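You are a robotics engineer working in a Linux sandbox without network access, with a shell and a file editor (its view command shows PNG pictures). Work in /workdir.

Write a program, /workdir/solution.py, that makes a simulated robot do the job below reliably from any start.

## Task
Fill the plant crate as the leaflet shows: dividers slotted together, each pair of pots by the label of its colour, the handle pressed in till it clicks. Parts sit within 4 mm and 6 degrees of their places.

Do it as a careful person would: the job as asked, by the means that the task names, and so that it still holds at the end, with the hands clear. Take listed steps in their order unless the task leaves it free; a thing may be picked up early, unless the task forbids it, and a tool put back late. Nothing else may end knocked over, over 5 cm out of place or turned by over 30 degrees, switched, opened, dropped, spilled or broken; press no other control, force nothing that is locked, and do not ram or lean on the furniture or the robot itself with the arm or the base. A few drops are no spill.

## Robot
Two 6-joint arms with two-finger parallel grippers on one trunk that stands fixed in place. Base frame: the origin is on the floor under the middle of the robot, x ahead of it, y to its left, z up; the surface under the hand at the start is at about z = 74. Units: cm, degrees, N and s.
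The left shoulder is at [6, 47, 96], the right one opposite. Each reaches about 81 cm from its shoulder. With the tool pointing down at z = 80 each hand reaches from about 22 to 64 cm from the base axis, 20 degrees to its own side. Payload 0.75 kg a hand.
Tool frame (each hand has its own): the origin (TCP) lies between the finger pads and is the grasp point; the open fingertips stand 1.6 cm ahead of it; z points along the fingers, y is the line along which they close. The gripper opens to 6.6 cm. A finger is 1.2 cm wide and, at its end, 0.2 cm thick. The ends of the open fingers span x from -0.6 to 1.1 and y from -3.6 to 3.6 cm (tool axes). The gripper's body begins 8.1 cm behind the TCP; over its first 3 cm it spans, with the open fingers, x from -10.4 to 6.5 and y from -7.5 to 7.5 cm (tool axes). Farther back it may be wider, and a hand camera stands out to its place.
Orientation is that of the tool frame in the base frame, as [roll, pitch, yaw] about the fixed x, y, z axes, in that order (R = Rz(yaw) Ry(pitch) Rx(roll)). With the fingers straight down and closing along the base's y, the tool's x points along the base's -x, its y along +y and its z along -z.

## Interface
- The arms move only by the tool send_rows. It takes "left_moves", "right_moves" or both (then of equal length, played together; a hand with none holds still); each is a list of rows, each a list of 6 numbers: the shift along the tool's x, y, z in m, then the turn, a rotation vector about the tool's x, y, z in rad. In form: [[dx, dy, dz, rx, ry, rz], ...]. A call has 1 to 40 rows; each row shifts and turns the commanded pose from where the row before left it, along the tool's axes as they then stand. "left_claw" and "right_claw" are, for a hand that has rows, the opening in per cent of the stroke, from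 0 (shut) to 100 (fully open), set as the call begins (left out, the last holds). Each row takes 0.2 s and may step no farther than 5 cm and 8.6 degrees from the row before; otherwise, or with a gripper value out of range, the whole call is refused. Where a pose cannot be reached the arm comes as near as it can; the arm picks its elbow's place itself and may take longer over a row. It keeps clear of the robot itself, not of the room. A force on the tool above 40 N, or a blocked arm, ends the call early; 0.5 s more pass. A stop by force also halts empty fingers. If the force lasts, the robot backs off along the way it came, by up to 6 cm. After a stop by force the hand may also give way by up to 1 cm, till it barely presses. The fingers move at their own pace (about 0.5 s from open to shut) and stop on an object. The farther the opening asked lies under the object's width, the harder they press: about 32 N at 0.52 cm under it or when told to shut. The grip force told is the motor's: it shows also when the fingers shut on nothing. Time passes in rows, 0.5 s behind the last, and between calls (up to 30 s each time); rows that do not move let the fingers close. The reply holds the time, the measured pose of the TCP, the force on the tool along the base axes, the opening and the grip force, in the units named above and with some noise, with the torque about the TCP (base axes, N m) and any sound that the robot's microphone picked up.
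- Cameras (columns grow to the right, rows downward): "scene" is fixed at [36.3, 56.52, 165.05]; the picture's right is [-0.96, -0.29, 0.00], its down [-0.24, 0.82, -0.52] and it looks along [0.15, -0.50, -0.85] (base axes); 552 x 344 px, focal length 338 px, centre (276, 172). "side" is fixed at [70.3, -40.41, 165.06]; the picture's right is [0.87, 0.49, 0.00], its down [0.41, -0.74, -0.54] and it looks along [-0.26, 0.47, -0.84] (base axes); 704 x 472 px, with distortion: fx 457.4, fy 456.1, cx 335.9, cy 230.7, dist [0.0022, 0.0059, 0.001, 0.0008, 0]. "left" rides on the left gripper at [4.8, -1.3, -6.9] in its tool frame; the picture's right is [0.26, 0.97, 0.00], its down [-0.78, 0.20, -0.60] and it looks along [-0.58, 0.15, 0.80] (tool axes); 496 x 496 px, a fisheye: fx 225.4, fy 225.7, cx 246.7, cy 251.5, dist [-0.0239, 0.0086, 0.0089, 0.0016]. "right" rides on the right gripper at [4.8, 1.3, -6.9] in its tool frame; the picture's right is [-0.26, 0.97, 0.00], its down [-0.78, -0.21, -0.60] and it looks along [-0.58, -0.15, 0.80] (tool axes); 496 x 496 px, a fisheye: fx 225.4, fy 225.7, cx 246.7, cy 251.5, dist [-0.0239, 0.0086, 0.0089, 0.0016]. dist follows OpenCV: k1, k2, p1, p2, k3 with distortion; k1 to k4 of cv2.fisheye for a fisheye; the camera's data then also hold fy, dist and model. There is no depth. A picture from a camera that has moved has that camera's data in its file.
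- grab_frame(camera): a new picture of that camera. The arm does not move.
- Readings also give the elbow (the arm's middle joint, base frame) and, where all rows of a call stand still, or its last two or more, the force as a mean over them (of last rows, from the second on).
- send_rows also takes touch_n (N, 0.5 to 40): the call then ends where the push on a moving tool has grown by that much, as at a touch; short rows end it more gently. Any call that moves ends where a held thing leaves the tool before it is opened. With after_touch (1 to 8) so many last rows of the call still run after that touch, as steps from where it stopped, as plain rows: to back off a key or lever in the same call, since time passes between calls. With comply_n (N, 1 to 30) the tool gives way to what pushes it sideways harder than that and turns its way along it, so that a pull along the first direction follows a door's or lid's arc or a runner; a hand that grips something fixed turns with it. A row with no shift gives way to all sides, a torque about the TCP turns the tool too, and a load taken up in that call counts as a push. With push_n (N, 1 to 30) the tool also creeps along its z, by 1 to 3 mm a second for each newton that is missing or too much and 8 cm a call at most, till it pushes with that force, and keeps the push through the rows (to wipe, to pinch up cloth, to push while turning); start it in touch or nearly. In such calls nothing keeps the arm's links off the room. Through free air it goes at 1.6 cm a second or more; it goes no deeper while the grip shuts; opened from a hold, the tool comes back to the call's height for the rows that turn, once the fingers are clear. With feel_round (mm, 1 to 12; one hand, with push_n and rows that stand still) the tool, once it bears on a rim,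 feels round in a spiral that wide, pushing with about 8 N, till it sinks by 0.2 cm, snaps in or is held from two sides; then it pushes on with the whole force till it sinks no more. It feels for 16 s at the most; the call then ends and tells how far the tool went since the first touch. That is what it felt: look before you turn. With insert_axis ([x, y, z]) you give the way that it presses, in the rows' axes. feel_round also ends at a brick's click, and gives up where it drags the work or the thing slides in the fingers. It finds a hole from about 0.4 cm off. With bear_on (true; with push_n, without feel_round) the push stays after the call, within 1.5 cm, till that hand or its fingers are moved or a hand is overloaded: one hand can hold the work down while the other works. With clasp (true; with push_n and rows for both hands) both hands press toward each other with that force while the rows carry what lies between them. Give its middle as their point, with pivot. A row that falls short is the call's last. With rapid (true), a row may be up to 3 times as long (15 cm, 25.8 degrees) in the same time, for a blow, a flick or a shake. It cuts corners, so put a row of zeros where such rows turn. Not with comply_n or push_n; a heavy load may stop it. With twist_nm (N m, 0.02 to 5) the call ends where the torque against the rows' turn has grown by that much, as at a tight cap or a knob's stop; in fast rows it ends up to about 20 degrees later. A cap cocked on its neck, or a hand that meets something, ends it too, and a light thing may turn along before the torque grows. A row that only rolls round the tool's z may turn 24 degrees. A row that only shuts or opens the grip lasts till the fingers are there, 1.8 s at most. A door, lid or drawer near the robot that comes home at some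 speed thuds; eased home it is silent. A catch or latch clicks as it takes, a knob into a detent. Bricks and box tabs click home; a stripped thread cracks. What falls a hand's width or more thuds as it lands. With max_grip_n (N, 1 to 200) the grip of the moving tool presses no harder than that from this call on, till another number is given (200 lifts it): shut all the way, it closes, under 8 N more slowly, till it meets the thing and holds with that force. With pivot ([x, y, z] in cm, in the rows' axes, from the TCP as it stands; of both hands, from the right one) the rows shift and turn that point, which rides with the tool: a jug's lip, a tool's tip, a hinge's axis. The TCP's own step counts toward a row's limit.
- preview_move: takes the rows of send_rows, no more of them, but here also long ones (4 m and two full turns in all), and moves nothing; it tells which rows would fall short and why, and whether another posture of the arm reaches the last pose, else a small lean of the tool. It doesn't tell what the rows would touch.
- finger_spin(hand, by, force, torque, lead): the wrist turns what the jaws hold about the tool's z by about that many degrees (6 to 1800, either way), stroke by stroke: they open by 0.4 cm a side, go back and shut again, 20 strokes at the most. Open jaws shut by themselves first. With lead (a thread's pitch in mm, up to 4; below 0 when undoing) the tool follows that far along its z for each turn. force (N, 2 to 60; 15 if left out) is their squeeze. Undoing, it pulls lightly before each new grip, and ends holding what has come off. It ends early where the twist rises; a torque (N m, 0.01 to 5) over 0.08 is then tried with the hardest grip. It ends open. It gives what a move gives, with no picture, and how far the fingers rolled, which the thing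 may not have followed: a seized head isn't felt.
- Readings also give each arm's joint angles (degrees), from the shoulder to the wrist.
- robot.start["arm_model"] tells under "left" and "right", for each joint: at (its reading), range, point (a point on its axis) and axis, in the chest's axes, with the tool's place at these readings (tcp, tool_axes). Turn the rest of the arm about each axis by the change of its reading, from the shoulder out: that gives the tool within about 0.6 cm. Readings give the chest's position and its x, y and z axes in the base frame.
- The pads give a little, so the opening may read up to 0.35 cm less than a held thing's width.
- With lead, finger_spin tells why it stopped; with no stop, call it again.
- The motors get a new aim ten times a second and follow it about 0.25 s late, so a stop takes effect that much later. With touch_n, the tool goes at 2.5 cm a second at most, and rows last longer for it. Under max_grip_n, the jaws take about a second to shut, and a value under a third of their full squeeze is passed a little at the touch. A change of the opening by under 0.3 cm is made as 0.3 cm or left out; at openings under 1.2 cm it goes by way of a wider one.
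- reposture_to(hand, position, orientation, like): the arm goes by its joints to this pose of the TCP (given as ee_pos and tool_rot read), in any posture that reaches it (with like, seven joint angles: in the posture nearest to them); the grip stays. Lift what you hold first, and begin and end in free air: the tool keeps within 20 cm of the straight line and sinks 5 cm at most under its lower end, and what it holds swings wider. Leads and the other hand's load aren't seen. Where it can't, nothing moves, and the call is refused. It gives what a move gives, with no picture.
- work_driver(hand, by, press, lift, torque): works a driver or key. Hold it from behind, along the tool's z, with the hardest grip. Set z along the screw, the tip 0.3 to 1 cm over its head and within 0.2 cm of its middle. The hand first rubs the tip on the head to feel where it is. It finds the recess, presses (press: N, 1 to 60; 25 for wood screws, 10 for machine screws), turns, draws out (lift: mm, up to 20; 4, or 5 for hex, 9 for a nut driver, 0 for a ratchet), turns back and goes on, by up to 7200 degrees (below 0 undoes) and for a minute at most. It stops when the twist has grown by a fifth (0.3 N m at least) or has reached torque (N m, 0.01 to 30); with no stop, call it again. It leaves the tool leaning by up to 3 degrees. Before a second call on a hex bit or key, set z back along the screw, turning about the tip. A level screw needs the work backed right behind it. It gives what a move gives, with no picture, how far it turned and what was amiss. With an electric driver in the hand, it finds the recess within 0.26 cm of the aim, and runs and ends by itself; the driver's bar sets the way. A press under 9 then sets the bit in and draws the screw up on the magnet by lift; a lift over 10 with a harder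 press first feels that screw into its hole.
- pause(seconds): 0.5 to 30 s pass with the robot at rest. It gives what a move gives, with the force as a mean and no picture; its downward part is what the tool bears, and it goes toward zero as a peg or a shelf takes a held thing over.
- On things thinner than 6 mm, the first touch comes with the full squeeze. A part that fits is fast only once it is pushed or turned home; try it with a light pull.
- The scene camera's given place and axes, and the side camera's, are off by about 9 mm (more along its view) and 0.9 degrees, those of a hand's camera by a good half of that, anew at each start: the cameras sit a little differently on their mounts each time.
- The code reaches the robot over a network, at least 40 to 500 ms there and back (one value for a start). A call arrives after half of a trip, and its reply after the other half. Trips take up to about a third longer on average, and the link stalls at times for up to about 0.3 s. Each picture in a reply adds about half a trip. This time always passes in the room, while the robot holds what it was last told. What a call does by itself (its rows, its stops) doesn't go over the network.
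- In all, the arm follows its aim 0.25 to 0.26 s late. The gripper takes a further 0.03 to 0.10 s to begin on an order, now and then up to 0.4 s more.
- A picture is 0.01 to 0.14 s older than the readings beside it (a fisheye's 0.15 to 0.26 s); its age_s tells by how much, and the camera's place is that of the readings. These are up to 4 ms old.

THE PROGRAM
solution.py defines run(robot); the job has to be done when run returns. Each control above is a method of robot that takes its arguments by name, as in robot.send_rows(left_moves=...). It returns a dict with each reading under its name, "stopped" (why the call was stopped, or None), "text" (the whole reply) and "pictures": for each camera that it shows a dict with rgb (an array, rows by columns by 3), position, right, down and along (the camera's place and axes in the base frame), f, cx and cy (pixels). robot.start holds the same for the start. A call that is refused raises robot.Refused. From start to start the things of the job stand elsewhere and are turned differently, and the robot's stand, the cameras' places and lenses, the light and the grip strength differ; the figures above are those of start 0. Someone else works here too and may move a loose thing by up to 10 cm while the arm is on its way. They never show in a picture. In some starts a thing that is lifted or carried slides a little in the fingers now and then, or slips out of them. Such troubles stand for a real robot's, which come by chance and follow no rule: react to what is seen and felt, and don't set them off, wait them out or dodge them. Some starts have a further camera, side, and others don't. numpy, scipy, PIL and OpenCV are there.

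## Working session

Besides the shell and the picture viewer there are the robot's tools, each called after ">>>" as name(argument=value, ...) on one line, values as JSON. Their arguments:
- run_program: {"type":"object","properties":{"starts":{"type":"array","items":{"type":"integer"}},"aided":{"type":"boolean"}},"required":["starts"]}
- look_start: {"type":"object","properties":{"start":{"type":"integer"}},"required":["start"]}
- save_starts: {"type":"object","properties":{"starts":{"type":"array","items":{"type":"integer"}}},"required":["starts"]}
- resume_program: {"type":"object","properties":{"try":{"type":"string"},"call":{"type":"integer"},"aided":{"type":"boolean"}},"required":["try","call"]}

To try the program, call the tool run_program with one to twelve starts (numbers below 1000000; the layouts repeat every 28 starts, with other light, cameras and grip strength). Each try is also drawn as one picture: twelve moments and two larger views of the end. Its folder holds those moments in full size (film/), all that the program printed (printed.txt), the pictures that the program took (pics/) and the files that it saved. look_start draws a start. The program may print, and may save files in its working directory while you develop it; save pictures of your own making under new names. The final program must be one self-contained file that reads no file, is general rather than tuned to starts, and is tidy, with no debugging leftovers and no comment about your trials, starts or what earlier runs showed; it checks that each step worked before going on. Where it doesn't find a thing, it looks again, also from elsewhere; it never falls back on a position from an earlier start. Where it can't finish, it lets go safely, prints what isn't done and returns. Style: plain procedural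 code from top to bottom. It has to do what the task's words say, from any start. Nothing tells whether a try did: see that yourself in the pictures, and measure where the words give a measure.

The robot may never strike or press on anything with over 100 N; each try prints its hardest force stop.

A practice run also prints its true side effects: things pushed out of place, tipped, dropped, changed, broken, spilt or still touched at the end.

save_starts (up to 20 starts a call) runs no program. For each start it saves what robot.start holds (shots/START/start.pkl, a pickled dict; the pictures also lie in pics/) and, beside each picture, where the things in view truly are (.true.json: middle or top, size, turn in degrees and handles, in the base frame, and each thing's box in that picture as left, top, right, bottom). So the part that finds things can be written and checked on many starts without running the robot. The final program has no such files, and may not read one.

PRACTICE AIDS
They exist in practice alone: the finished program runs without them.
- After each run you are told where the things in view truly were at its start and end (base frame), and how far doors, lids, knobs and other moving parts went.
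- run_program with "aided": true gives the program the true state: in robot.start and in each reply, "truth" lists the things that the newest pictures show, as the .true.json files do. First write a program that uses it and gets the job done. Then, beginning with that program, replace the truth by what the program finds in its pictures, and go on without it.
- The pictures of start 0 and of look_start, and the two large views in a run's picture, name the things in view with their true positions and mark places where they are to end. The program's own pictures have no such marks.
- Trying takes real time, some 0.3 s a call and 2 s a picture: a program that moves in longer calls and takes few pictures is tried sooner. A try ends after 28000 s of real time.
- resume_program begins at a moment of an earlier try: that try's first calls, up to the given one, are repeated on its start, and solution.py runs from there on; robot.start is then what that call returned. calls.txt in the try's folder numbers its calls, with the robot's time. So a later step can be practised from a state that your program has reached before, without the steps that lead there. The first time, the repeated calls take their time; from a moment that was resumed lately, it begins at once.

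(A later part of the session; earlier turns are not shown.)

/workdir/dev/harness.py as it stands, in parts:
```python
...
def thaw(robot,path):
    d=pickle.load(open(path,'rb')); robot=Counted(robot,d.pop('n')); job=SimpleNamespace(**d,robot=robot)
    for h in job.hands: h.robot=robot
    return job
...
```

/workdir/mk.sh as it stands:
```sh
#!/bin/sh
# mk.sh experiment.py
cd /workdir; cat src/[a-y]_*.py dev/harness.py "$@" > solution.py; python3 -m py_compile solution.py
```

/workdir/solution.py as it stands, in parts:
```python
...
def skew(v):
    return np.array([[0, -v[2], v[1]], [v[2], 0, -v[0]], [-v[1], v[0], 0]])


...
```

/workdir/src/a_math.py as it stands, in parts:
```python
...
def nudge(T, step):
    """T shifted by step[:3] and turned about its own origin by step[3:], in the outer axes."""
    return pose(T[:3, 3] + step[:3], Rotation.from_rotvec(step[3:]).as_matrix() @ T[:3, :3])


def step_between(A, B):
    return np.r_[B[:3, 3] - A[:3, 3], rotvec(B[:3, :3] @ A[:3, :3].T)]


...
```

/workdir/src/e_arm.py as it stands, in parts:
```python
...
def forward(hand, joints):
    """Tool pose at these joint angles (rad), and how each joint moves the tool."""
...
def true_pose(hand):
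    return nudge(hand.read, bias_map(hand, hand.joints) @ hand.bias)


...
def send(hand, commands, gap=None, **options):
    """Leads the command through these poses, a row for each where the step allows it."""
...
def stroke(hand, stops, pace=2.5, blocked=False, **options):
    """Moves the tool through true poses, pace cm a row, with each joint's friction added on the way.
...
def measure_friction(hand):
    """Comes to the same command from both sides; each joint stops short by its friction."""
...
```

>>> resume_program(try="013_start12", call=48, aided=true)

```text
start 12: the program crashed; ended at 85 s after 24 calls; force stops 0; side effects: crate short is still touched; picture: runs/014_start12/film.png
truly, at the start (base frame, cm): short divider middle [39.5, 38.3, 76.8], turned -90.0 degrees; short divider middle [43.5, 38.3, 76.8], turned -90.0 degrees; long divider middle [47.5, 38.3, 76.8], turned -90.0 degrees; potted purple pup middle [53.0, -25.5, 78.3], turned -4.0 degrees; potted purple pup middle [28.1, -8.6, 78.3], turned -30.0 degrees; purple label middle [31.5, 30.8, 79.8], turned -90.0 degrees; potted green pup middle [29.1, 19.5, 78.3], turned -25.0 degrees; potted green pup middle [53.0, -16.5, 78.3], turned 113.0 degrees; green label middle [31.5, 45.8, 79.8], turned -90.0 degrees; potted yellow pup middle [44.2, -10.7, 78.3], turned 43.0 degrees; potted yellow pup middle [29.5, -27.5, 78.3], turned -102.0 degrees; yellow label middle [31.5, 38.3, 79.8], turned -90.0 degrees; crate handle middle [55.3, 38.3, 82.4], turned -90.0 degrees; plant crate middle [47.0, 9.8, 77.1], turned -90.0 degrees; blue potting board middle [42.5, 9.8, 76.1], turned -90.0 degrees; crate leaflet middle [71.9, 20.6, 87.3], turned -87.0 degrees
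truly, at the end (base frame, cm): short divider middle [47.0, 6.5, 77.1], turned 0.0 degrees; short divider middle [43.5, 38.3, 76.8], turned -90.0 degrees; long divider middle [47.5, 38.3, 76.8], turned -90.0 degrees; potted purple pup middle [53.0, -25.5, 78.3], turned -4.0 degrees; potted purple pup middle [28.1, -8.6, 78.3], turned -30.0 degrees; purple label middle [31.5, 30.8, 79.8], turned -90.0 degrees; potted green pup middle [29.1, 19.5, 78.3], turned -26.0 degrees; potted green pup middle [53.0, -16.5, 78.3], turned 113.0 degrees; green label middle [31.5, 45.8, 79.8], turned -90.0 degrees; potted yellow pup middle [44.2, -10.7, 78.3], turned 42.0 degrees; potted yellow pup middle [29.5, -27.5, 78.3], turned -102.0 degrees; yellow label middle [31.5, 38.3, 79.8], turned -90.0 degrees; crate handle middle [55.3, 38.3, 82.4], turned -90.0 degrees; plant crate middle [47.0, 9.8, 77.1], turned -90.0 degrees; blue potting board middle [42.5, 9.8, 76.1], turned -90.0 degrees; crate leaflet middle [71.9, 20.6, 87.3], turned -87.0 degrees
hover 50 feet [-0.8  0.6 32.5 -0.8  0.6 32.6] grip [-14.6   0.1  27.8]
   want [-0.04  0.    0.    0.   -0.73  0.  ] down 0.65
   done [-0.21 -0.01 -0.15 -0.07 -0.54 -0.13] kicks [0.18 0.45 0.25 0.3  0.5  0.25]
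hover 52 feet [ 2.6 -0.3 32.4  2.6 -0.2 33.9] grip [-14.6   0.2  28. ]
   want [0.19 0.   0.   0.   0.   0.13] down 0.67
   done [ 0.37  0.04 -0.15 -0.09  0.19  0.3 ] kicks [0.18 0.45 0.25 0.21 0.5  0.18]
hover 55 feet [ 0.  -2.3 33.   0.  -2.3 34.1] grip [-14.6   0.1  27.9]
   want [-0.15  0.    0.    0.   -0.1   0.  ] down 0.72
   done [-0.17 -0.09 -0.02 -0.01  0.24 -0.2 ] kicks [0.16 0.58 0.25 0.21 0.5  0.18]
hover 57 feet [ 1.  -0.5 33.   1.  -0.4 34.2] grip [-14.6   0.1  28.1]
   want [ 0.04  0.    0.    0.   -0.3   0.  ] down 0.73
   done [ 0.   -0.04 -0.1  -0.06 -0.3  -0.06] kicks [0.16 0.45 0.25 0.25 0.5  0.18]
hover 60 feet [ 1.9 -2.  33.7  1.9 -2.  35.3] grip [-14.6   0.1  27.9]
   want [0.02 0.   0.   0.   0.1  0.  ] down 0.8
   done [ 0.02 -0.05  0.   -0.06  0.43  0.01] kicks [0.16 0.45 0.25 0.26 0.34 0.18]
hover 62 feet [ 1.1 -0.9 33.6  1.1 -0.8 35. ] grip [-14.6   0.2  28.1]
   want [ 0.02  0.    0.    0.   -0.25  0.  ] down 0.8
   done [ 0.09  0.02 -0.05 -0.12 -0.5   0.09] kicks [0.16 0.25 0.25 0.24 0.34 0.18]
hover 65 feet [ 1.8 -2.8 33.6  1.8 -3.1 35.7] grip [-14.6   0.1  28. ]
   want [-0.04  0.    0.    0.    0.26  0.  ] down 0.8
   done [-0.05  0.01 -0.12 -0.02  0.76 -0.14] kicks [0.15 0.25 0.25 0.24 0.15 0.18]
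checkpoint 66
   done [-0.02  0.61  0.01  0.05 -0.06 -0.06]
in 69 feet [-0.5  0.8 28.2 -0.5  0.6 28.3] grip [-14.5   0.1  28.1]
([47.0, 6.6, 79.8], 0.0, 0) [([47.0, 9.8, 77.1], -90.0, 0)]
down 72 feet [-0.4 -0.1  0.7 -0.4 -0.3  1. ] grip [-14.5   0.2  28.2]
Traceback (most recent call last):
  File "solution.py", line 1021, in run
    T=job.poses['crate']@pose((0,0,-0.2))@seat@inverse(L.grip); r=stroke(L,[T],0.4,True); look(job,[L,R]); report('down'); print(r['left_mean force'])
                                                                                                                                 ~^^^^^^^^^^^^^^^^^^^
KeyError: 'left_mean force'
```

```bash
cd /workdir; cat > dev/x5.py <<'EOF'
def run(robot):
    job=thaw(robot,'/workdir/runs/013_start12/look_048.pkl'); L,R=job.hands
    stroke(L,[nudge(true_pose(L),np.r_[0,0,5,0,0,0])])
    measure_friction(L); print('friction',np.degrees(L.friction))
    T0=L.read; J=forward(L,L.joints)[1]; Ji=np.linalg.inv(J); lever=np.array([55,55,30,15,20,7.])
    centre=Ji@L.sag; print('centre',np.degrees(centre))
    rng=np.random.default_rng(1); log=[]
    for name,half,n,hi,lo in (('1row',1,16,(1.5,0.25),(0.7,0)),('2row',2,10,(1.2,0.15),(0.7,0)),('1row long',1,30,(1.8,0.3),(0.6,0)),('2row long',2,18,(1.3,0.2),(0.6,0))):
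        E=[]
        for k in range(10):
            q=rng.uniform(-0.15,0.15,6)/lever
            a0=hi[0]*L.friction+hi[1]/lever; a1=lo[0]*L.friction
            cmds=[]
            for i in range(n):
                a=(a0+(a1-a0)*i/(n-1))*(-1)**i*np.array([1,1,-1,1,1,1])
                cmds+=[nudge(T0,J@(q+centre+a))]*half
            send(L,cmds+[nudge(T0,J@(q+centre))])
            e=Ji@step_between(T0,L.read)-q; E.append(e*lever*10)
        E=np.array(E); print(name,'mean',E.mean(0),'sd',E.std(0)); log.append(E)
        b=L.read; send(L,[L.command]*15); print('  creep in 3.5 s',Ji@step_between(b,L.read)*lever*10)
        print(E.T.round(1))
EOF
./mk.sh dev/x5.py
```

```text
(no output)
```

>>> resume_program(try="013_start12", call=48, aided=true)

```text
start 12: the program ran to its end; ended at 330 s after 48 calls; force stops 0; side effects: crate short is still touched; picture: runs/015_start12/film.png
truly, at the start (base frame, cm): short divider middle [39.5, 38.3, 76.8], turned -90.0 degrees; short divider middle [43.5, 38.3, 76.8], turned -90.0 degrees; long divider middle [47.5, 38.3, 76.8], turned -90.0 degrees; potted purple pup middle [53.0, -25.5, 78.3], turned -4.0 degrees; potted purple pup middle [28.1, -8.6, 78.3], turned -30.0 degrees; purple label middle [31.5, 30.8, 79.8], turned -90.0 degrees; potted green pup middle [29.1, 19.5, 78.3], turned -25.0 degrees; potted green pup middle [53.0, -16.5, 78.3], turned 113.0 degrees; green label middle [31.5, 45.8, 79.8], turned -90.0 degrees; potted yellow pup middle [44.2, -10.7, 78.3], turned 43.0 degrees; potted yellow pup middle [29.5, -27.5, 78.3], turned -102.0 degrees; yellow label middle [31.5, 38.3, 79.8], turned -90.0 degrees; crate handle middle [55.3, 38.3, 82.4], turned -90.0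 degrees; plant crate middle [47.0, 9.8, 77.1], turned -90.0 degrees; blue potting board middle [42.5, 9.8, 76.1], turned -90.0 degrees; crate leaflet middle [71.9, 20.6, 87.3], turned -87.0 degrees
truly, at the end (base frame, cm): short divider middle [47.0, 6.6, 84.6], turned -1.0 degrees; short divider middle [43.5, 38.3, 76.8], turned -90.0 degrees; long divider middle [47.5, 38.3, 76.8], turned -90.0 degrees; potted purple pup middle [53.0, -25.5, 78.3], turned -4.0 degrees; potted purple pup middle [28.1, -8.6, 78.3], turned -30.0 degrees; purple label middle [31.5, 30.8, 79.8], turned -90.0 degrees; potted green pup middle [29.1, 19.5, 78.3], turned -26.0 degrees; potted green pup middle [53.0, -16.5, 78.3], turned 113.0 degrees; green label middle [31.5, 45.8, 79.8], turned -90.0 degrees; potted yellow pup middle [44.2, -10.7, 78.3], turned 42.0 degrees; potted yellow pup middle [29.5, -27.5, 78.3], turned -102.0 degrees; yellow label middle [31.5, 38.3, 79.8], turned -90.0 degrees; crate handle middle [55.3, 38.3, 82.4], turned -90.0 degrees; plant crate middle [47.0, 9.8, 77.1], turned -90.0 degrees; blue potting board middle [42.5, 9.8, 76.1], turned -90.0 degrees; crate leaflet middle [71.9, 20.6, 87.3], turned -87.0 degrees
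friction [0.2  1.2  0.3  0.2  0.15 0.2 ]
centre [-0.11 -0.72 -0.27  0.33 -0.14 -0.42]
1row mean [-0.61  3.63 -2.31  0.07  0.26 -0.33] sd [0.41 1.17 1.19 0.16 0.66 0.14]
  creep in 3.5 s [ 0.19  0.51 -1.28 -0.02  0.18 -0.  ]
[[-0.4 -0.4 -0.6 -1.1 -0.3 -0.1 -0.9 -1.5 -0.3 -0.4]
 [ 1.   2.5  3.8  4.6  2.7  4.1  3.5  4.6  4.6  4.9]
 [-2.  -1.9 -4.1 -3.7 -2.6 -2.6 -0.5 -1.2 -3.7 -0.8]
 [ 0.2  0.1  0.1  0.4 -0.1 -0.2  0.2  0.   0.1 -0. ]
 [-0.4  0.5  1.1  0.9  0.3  0.1 -0.3 -1.   1.2  0.2]
 [-0.1 -0.5 -0.4 -0.6 -0.3 -0.3 -0.3 -0.4 -0.2 -0.2]]
2row mean [-1.32  3.27 -1.92  0.23  0.33 -0.52] sd [0.69 1.62 1.07 0.3  0.78 0.15]
  creep in 3.5 s [-0.01  0.18 -0.4   0.01  0.19 -0.01]
[[-1.1 -2.2 -1.2 -0.4 -1.9 -0.4 -0.8 -1.3 -2.6 -1.3]
 [ 4.4  3.2  6.4  2.1  3.8  4.2  3.3  1.1  3.7  0.5]
 [-2.7 -2.9 -0.7 -2.  -3.4 -1.2 -3.4 -0.8 -1.4 -0.6]
 [ 0.1  0.3  0.1  0.2  0.5 -0.1  0.5  0.4  0.7 -0.4]
 [ 1.2  0.3 -1.2  1.1  1.5 -0.3  0.7  0.1 -0.3  0.3]
 [-0.7 -0.5 -0.5 -0.5 -0.8 -0.5 -0.3 -0.4 -0.6 -0.4]]
1row long mean [-0.83  4.26 -2.72  0.23  0.34 -0.37] sd [0.5  1.54 1.15 0.14 0.48 0.1 ]
  creep in 3.5 s [ 0.08 -0.15  0.15 -0.   -0.04  0.01]
[[-1.4 -1.5 -0.1 -1.1 -1.3 -0.4 -0.9 -0.1 -1.  -0.5]
 [ 1.2  5.4  2.7  4.3  2.2  5.1  5.7  6.   4.8  5.2]
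 [-3.3 -2.9 -1.3 -1.9 -2.2 -2.6 -3.2 -1.  -3.6 -5.2]
 [ 0.1  0.1  0.1  0.2  0.3  0.1  0.4  0.4  0.5  0.2]
 [ 0.6  0.3  1.1 -0.3 -0.3  0.3  0.5 -0.2  0.2  1.1]
 [-0.6 -0.3 -0.3 -0.2 -0.3 -0.3 -0.5 -0.4 -0.4 -0.3]]
2row long mean [-0.83  5.3  -3.65  0.22  0.22 -0.46] sd [0.88 1.42 1.68 0.32 0.68 0.16]
  creep in 3.5 s [ 0.15  0.18 -0.67  0.04  0.88 -0.  ]
[[-0.4 -1.4 -0.2  0.5 -2.3 -1.4 -0.5 -1.6  0.5 -1.4]
 [ 5.8  6.5  6.4  3.3  5.1  2.1  6.1  6.3  6.3  4.9]
 [-1.1 -6.3 -3.7 -1.4 -3.6 -4.4 -3.1 -6.4 -2.7 -3.8]
 [ 0.1  0.   0.6 -0.2  0.8  0.3  0.4  0.4 -0.3  0.1]
 [-1.2  1.1  0.1 -0.2  0.3  0.9  0.3  1.1 -0.3  0. ]
 [-0.4 -0.6 -0.2 -0.3 -0.6 -0.3 -0.5 -0.6 -0.3 -0.7]]
```

```bash
cd /workdir; ls -la --time-style=full-iso runs/014_start12/printed.txt runs/015_start12/{solution.py,printed.txt} solution.py | cut -c30-; cat > dev/x5.py <<'EOF'
LEVER=np.array([55,55,30,15,20,7.])
def ring(hand,T,gain=1):
    J=forward(hand,hand.joints)[1]; c=nudge(T,hand.sag); n=14
    cmds=[nudge(c,J@((hand.friction*(1.5-0.9*i/(n-1))+0.25/LEVER*(1-i/(n-1)))*(-1)**i*np.array([1,1,-1,1,1,1]))) for i in range(n)]
    send(hand,cmds+[c]); hand.sag=hand.sag+gain*step_between(hand.read,T); hand.aim=hand.read
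def inch(hand,turns,hold,back):
    J,before=forward(hand,hand.joints)[1],hand.read
    moving=np.flatnonzero(turns); way=(turns[moving]>0).astype(int)
    push=turns.copy(); push[moving]+=np.sign(turns[moving])*hand.kicks[way,moving]
    rest=nudge(hand.read,hand.sag)
    send(hand,[nudge(rest,J@push)]*hold+[nudge(rest,J@turns*back)])
    done=np.linalg.solve(J,step_between(before,hand.read))
    hand.kicks[way,moving]=np.clip(hand.kicks[way,moving]+0.4*(turns-done)[moving]*np.sign(turns[moving]),0,hand.friction[moving]+0.015)
    hand.sag=hand.sag-J@(done*(turns==0))
    return done
def lower(hand, angle, rows=4):
    J=forward(hand,hand.joints)[1][:,1]; f=hand.friction[1]*np.sign(angle); c=nudge(hand.read,hand.sag)
    send(hand,[nudge(c,J*(f+angle*k/rows)) for k in range(1,rows+1)]+[nudge(c,J*(f+angle))]*2+[nudge(c,J*angle)])
def run(robot):
    job=thaw(robot,'/workdir/runs/013_start12/look_048.pkl'); L,R=job.hands
    stroke(L,[nudge(true_pose(L),np.r_[0,0,5,0,0,0])])
    T0=L.read; J=forward(L,L.joints)[1]; rng=np.random.default_rng(2); log=[]
    feet=np.array([(6.7,0,0),(-6.7,0,0)])+(1.8,0,-1)
    def err(T): s=step_between(L.read,T); return s[:3]+np.cross(s[3:],feet)
    for hold,back in((1,1),(1,0.5),(2,1)):
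        L.kicks=np.tile(L.friction,(2,1))
        for k in range(6):
            T=nudge(T0,J@(rng.uniform(-0.15,0.15,6)/LEVER)); ring(L,T); e0=err(T); ring(L,T,0.6); e1=err(T)
            for n in range(10):
                e=err(T)
                if (np.abs(e[:,:2])<(0.04,0.03)).all(): break
                A=np.vstack([(J[:3]-skew(p)@J[3:])[:2][:,[0,4,5]] for p in feet]); t=np.zeros(6); t[[0,4,5]]=np.linalg.lstsq(A,e[:,:2].ravel(),rcond=None)[0]
                m=np.abs(t)*LEVER; t[m<min(0.018,m.max())]=0
                d=inch(L,t,hold,back); log.append((hold,back,t,d))
            e=err(T); b=L.read; send(L,[nudge(L.read,L.sag)]*8); c=err(b); b=L.read; lower(L,0.008); d=np.linalg.solve(J,step_between(b,L.read))*LEVER*10
            print(hold,back,'ring',(e0[0]*10).round(1),(e1[0]*10).round(1),'n',n,(e[:,:2].ravel()*10).round(1),'creep',(c[0]*10).round(1),'lower',d.round(1))
        print(np.degrees(L.kicks[:,[0,4,5]]).ravel())
    pickle.dump(log,open('log.pkl','wb'))
EOF
./mk.sh dev/x5.py
```

```text
1 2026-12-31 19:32:51.194728453 +0000 runs/014_start12/printed.txt
4 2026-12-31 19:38:48.510741512 +0000 runs/015_start12/printed.txt
3 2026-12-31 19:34:00.442986931 +0000 runs/015_start12/solution.py
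3 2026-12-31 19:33:54.266725649 +0000 solution.py
```

>>> resume_program(try="013_start12", call=48)

```text
start 12: the program ran to its end; ended at 416 s after 176 calls; force stops 0; side effects: crate short is still touched; picture: runs/016_start12/film.png
truly, at the start (base frame, cm): short divider middle [39.5, 38.3, 76.8], turned -90.0 degrees; short divider middle [43.5, 38.3, 76.8], turned -90.0 degrees; long divider middle [47.5, 38.3, 76.8], turned -90.0 degrees; potted purple pup middle [53.0, -25.5, 78.3], turned -4.0 degrees; potted purple pup middle [28.1, -8.6, 78.3], turned -30.0 degrees; purple label middle [31.5, 30.8, 79.8], turned -90.0 degrees; potted green pup middle [29.1, 19.5, 78.3], turned -25.0 degrees; potted green pup middle [53.0, -16.5, 78.3], turned 113.0 degrees; green label middle [31.5, 45.8, 79.8], turned -90.0 degrees; potted yellow pup middle [44.2, -10.7, 78.3], turned 43.0 degrees; potted yellow pup middle [29.5, -27.5, 78.3], turned -102.0 degrees; yellow label middle [31.5, 38.3, 79.8], turned -90.0 degrees; crate handle middle [55.3, 38.3, 82.4], turned -90.0 degrees; plant crate middle [47.0, 9.8, 77.1], turned -90.0 degrees; blue potting board middle [42.5, 9.8, 76.1], turned -90.0 degrees; crate leaflet middle [71.9, 20.6, 87.3], turned -87.0 degrees
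truly, at the end (base frame, cm): short divider middle [47.0, 6.4, 85.2], turned 0.0 degrees; short divider middle [43.5, 38.3, 76.8], turned -90.0 degrees; long divider middle [47.5, 38.3, 76.8], turned -90.0 degrees; potted purple pup middle [53.0, -25.5, 78.3], turned -4.0 degrees; potted purple pup middle [28.1, -8.6, 78.3], turned -30.0 degrees; purple label middle [31.5, 30.8, 79.8], turned -90.0 degrees; potted green pup middle [29.1, 19.5, 78.3], turned -26.0 degrees; potted green pup middle [53.0, -16.5, 78.3], turned 113.0 degrees; green label middle [31.5, 45.8, 79.8], turned -90.0 degrees; potted yellow pup middle [44.2, -10.7, 78.3], turned 42.0 degrees; potted yellow pup middle [29.5, -27.5, 78.3], turned -102.0 degrees; yellow label middle [31.5, 38.3, 79.8], turned -90.0 degrees; crate handle middle [55.3, 38.3, 82.4], turned -90.0 degrees; plant crate middle [47.0, 9.8, 77.1], turned -90.0 degrees; blue potting board middle [42.5, 9.8, 76.1], turned -90.0 degrees; crate leaflet middle [71.9, 20.6, 87.3], turned -87.0 degrees
1 1 ring [1.2 0.6 1.1] [ 0.3  0.4 -1.5] n 9 [-0.5  0.6 -0.5  0.2] creep [-0.1  0.4 -0.4] lower [-0.2 -0.   0.7  0.2 -0.7 -0. ]
1 1 ring [-0.   0.3 -1.9] [-0.5 -0.  -2.9] n 4 [ 0.2 -0.1  0.2  0.1] creep [0.1 0.1 0.1] lower [-0.1  4.2  1.1  0.1 -0.8 -0. ]
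1 1 ring [ 0.7 -0.6  1.9] [ 1.3 -0.6  2.9] n 4 [0.4 0.3 0.4 0.2] creep [-0.   0.2 -0.1] lower [ 0.1  5.2 -0.8 -0.   0.9 -0. ]
1 1 ring [-0.5  0.5  3.3] [0.4 0.2 3.2] n 5 [ 0.2 -0.   0.2  0.1] creep [0.3 0.  0. ] lower [-0.3 -0.4  2.   0.1 -0.2  0. ]
1 1 ring [-0.   0.1 -0.8] [ 1.7  0.1 -2.1] n 9 [-0.7  0.3 -0.7  0.3] creep [-0.2 -0.  -0.3] lower [ 0.1  3.2 -0.2 -0.2 -0.3 -0. ]
1 1 ring [-2.   0.4 -2.2] [ 2.4 -0.5  2.2] n 6 [ 0.1 -0.2  0.1 -0.2] creep [-0.3  0.3 -0.1] lower [ 0.   1.5  1.8  0.  -1.3 -0. ]
[0.31 0.24 0.07 0.22 0.51 0.3 ]
1 0.5 ring [ 0.3 -0.2  3.2] [ 0.2 -0.9  1.4] n 9 [ 0.6 -0.2  0.6 -0.4] creep [ 0.2 -0.1  0. ] lower [-0.3  2.8 -0.8  0.1  1.  -0. ]
1 0.5 ring [0.5 0.6 1.2] [-0.3 -0.5  2.4] n 1 [-0.4 -0.  -0.4 -0.1] creep [ 0.2  0.  -0. ] lower [ 0.3 -0.4 -0.8  0.   1.2  0.1]
1 0.5 ring [ 0.8 -1.4  1.6] [-0.3  1.3 -0.7] n 6 [ 0.1 -0.1  0.1 -0.1] creep [ 0.1 -0.1  0. ] lower [-0.2  0.9 -1.7  0.1  1.3 -0.1]
1 0.5 ring [-1.  -0.2 -4.3] [ 1.   0.1 -1.8] n 9 [ 0.1 -0.2  0.1 -0.2] creep [-0.2  0.7 -0.4] lower [-0.4  5.3 -0.8  0.1  0.5 -0.1]
1 0.5 ring [-0.   1.1  2.2] [ 1.6 -1.1  4.3] n 5 [-0.4  0.2 -0.4  0. ] creep [-0.1  0.2 -0.5] lower [ 0.2  1.  -0.2 -0.1  0.5  0.1]
1 0.5 ring [ 0.5 -0.9  2.1] [0.5 0.5 1.1] n 5 [ 0.2 -0.3  0.2  0.1] creep [ 0.1 -0.1 -0.1] lower [ 0.1  0.4  0.8 -0.1  1.1  0.1]
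[0.25 0.65 0.25 0.23 0.3  0.07]
2 1 ring [ 0.7 -1.7  0.6] [ 0.1  0.8 -1.4] n 3 [-0.2  0.2 -0.2  0.2] creep [ 0.1 -0.1  0.1] lower [-0.1  1.8  0.8 -0.  -0.7  0. ]
2 1 ring [ 1.1 -0.4  3.6] [-0.7 -0.7 -1.7] n 2 [-0.3  0.1 -0.3 -0. ] creep [-0.1 -0.2 -0.2] lower [ 0.1  1.2  0.5 -0.1  0.5  0.1]
2 1 ring [ 1.3 -1.9  4. ] [ 0.2 -0.7  2.1] n 9 [-0.4 -1.2 -0.4 -1.4] creep [ 0.  -0.2 -0.1] lower [-0.   0.4  0.5 -0.1  0.7  0.1]
2 1 ring [-1.4 -1.  -0.9] [ 1.7 -1.2  0.8] n 4 [ 0.1 -0.2  0.1 -0.1] creep [-0.6  0.1 -1.6] lower [ 0.2  0.8 -0.  -0.1 -0.8  0. ]
2 1 ring [-1.3  1.1 -2.5] [ 0.2 -0.4  1. ] n 4 [ 0.1  0.2  0.1 -0.1] creep [ 0.3  0.3 -0.3] lower [-0.4  2.7  0.2  0.  -0.1 -0. ]
2 1 ring [ 0.5 -1.7  4. ] [0.8 0.6 0.6] n 5 [ 0.3 -0.   0.3 -0.1] creep [-0.1  0.1 -0.5] lower [-0.6  2.3 -0.8  0.3  0.4 -0.2]
[0.11 0.32 0.09 0.11 0.25 0.4 ]
```

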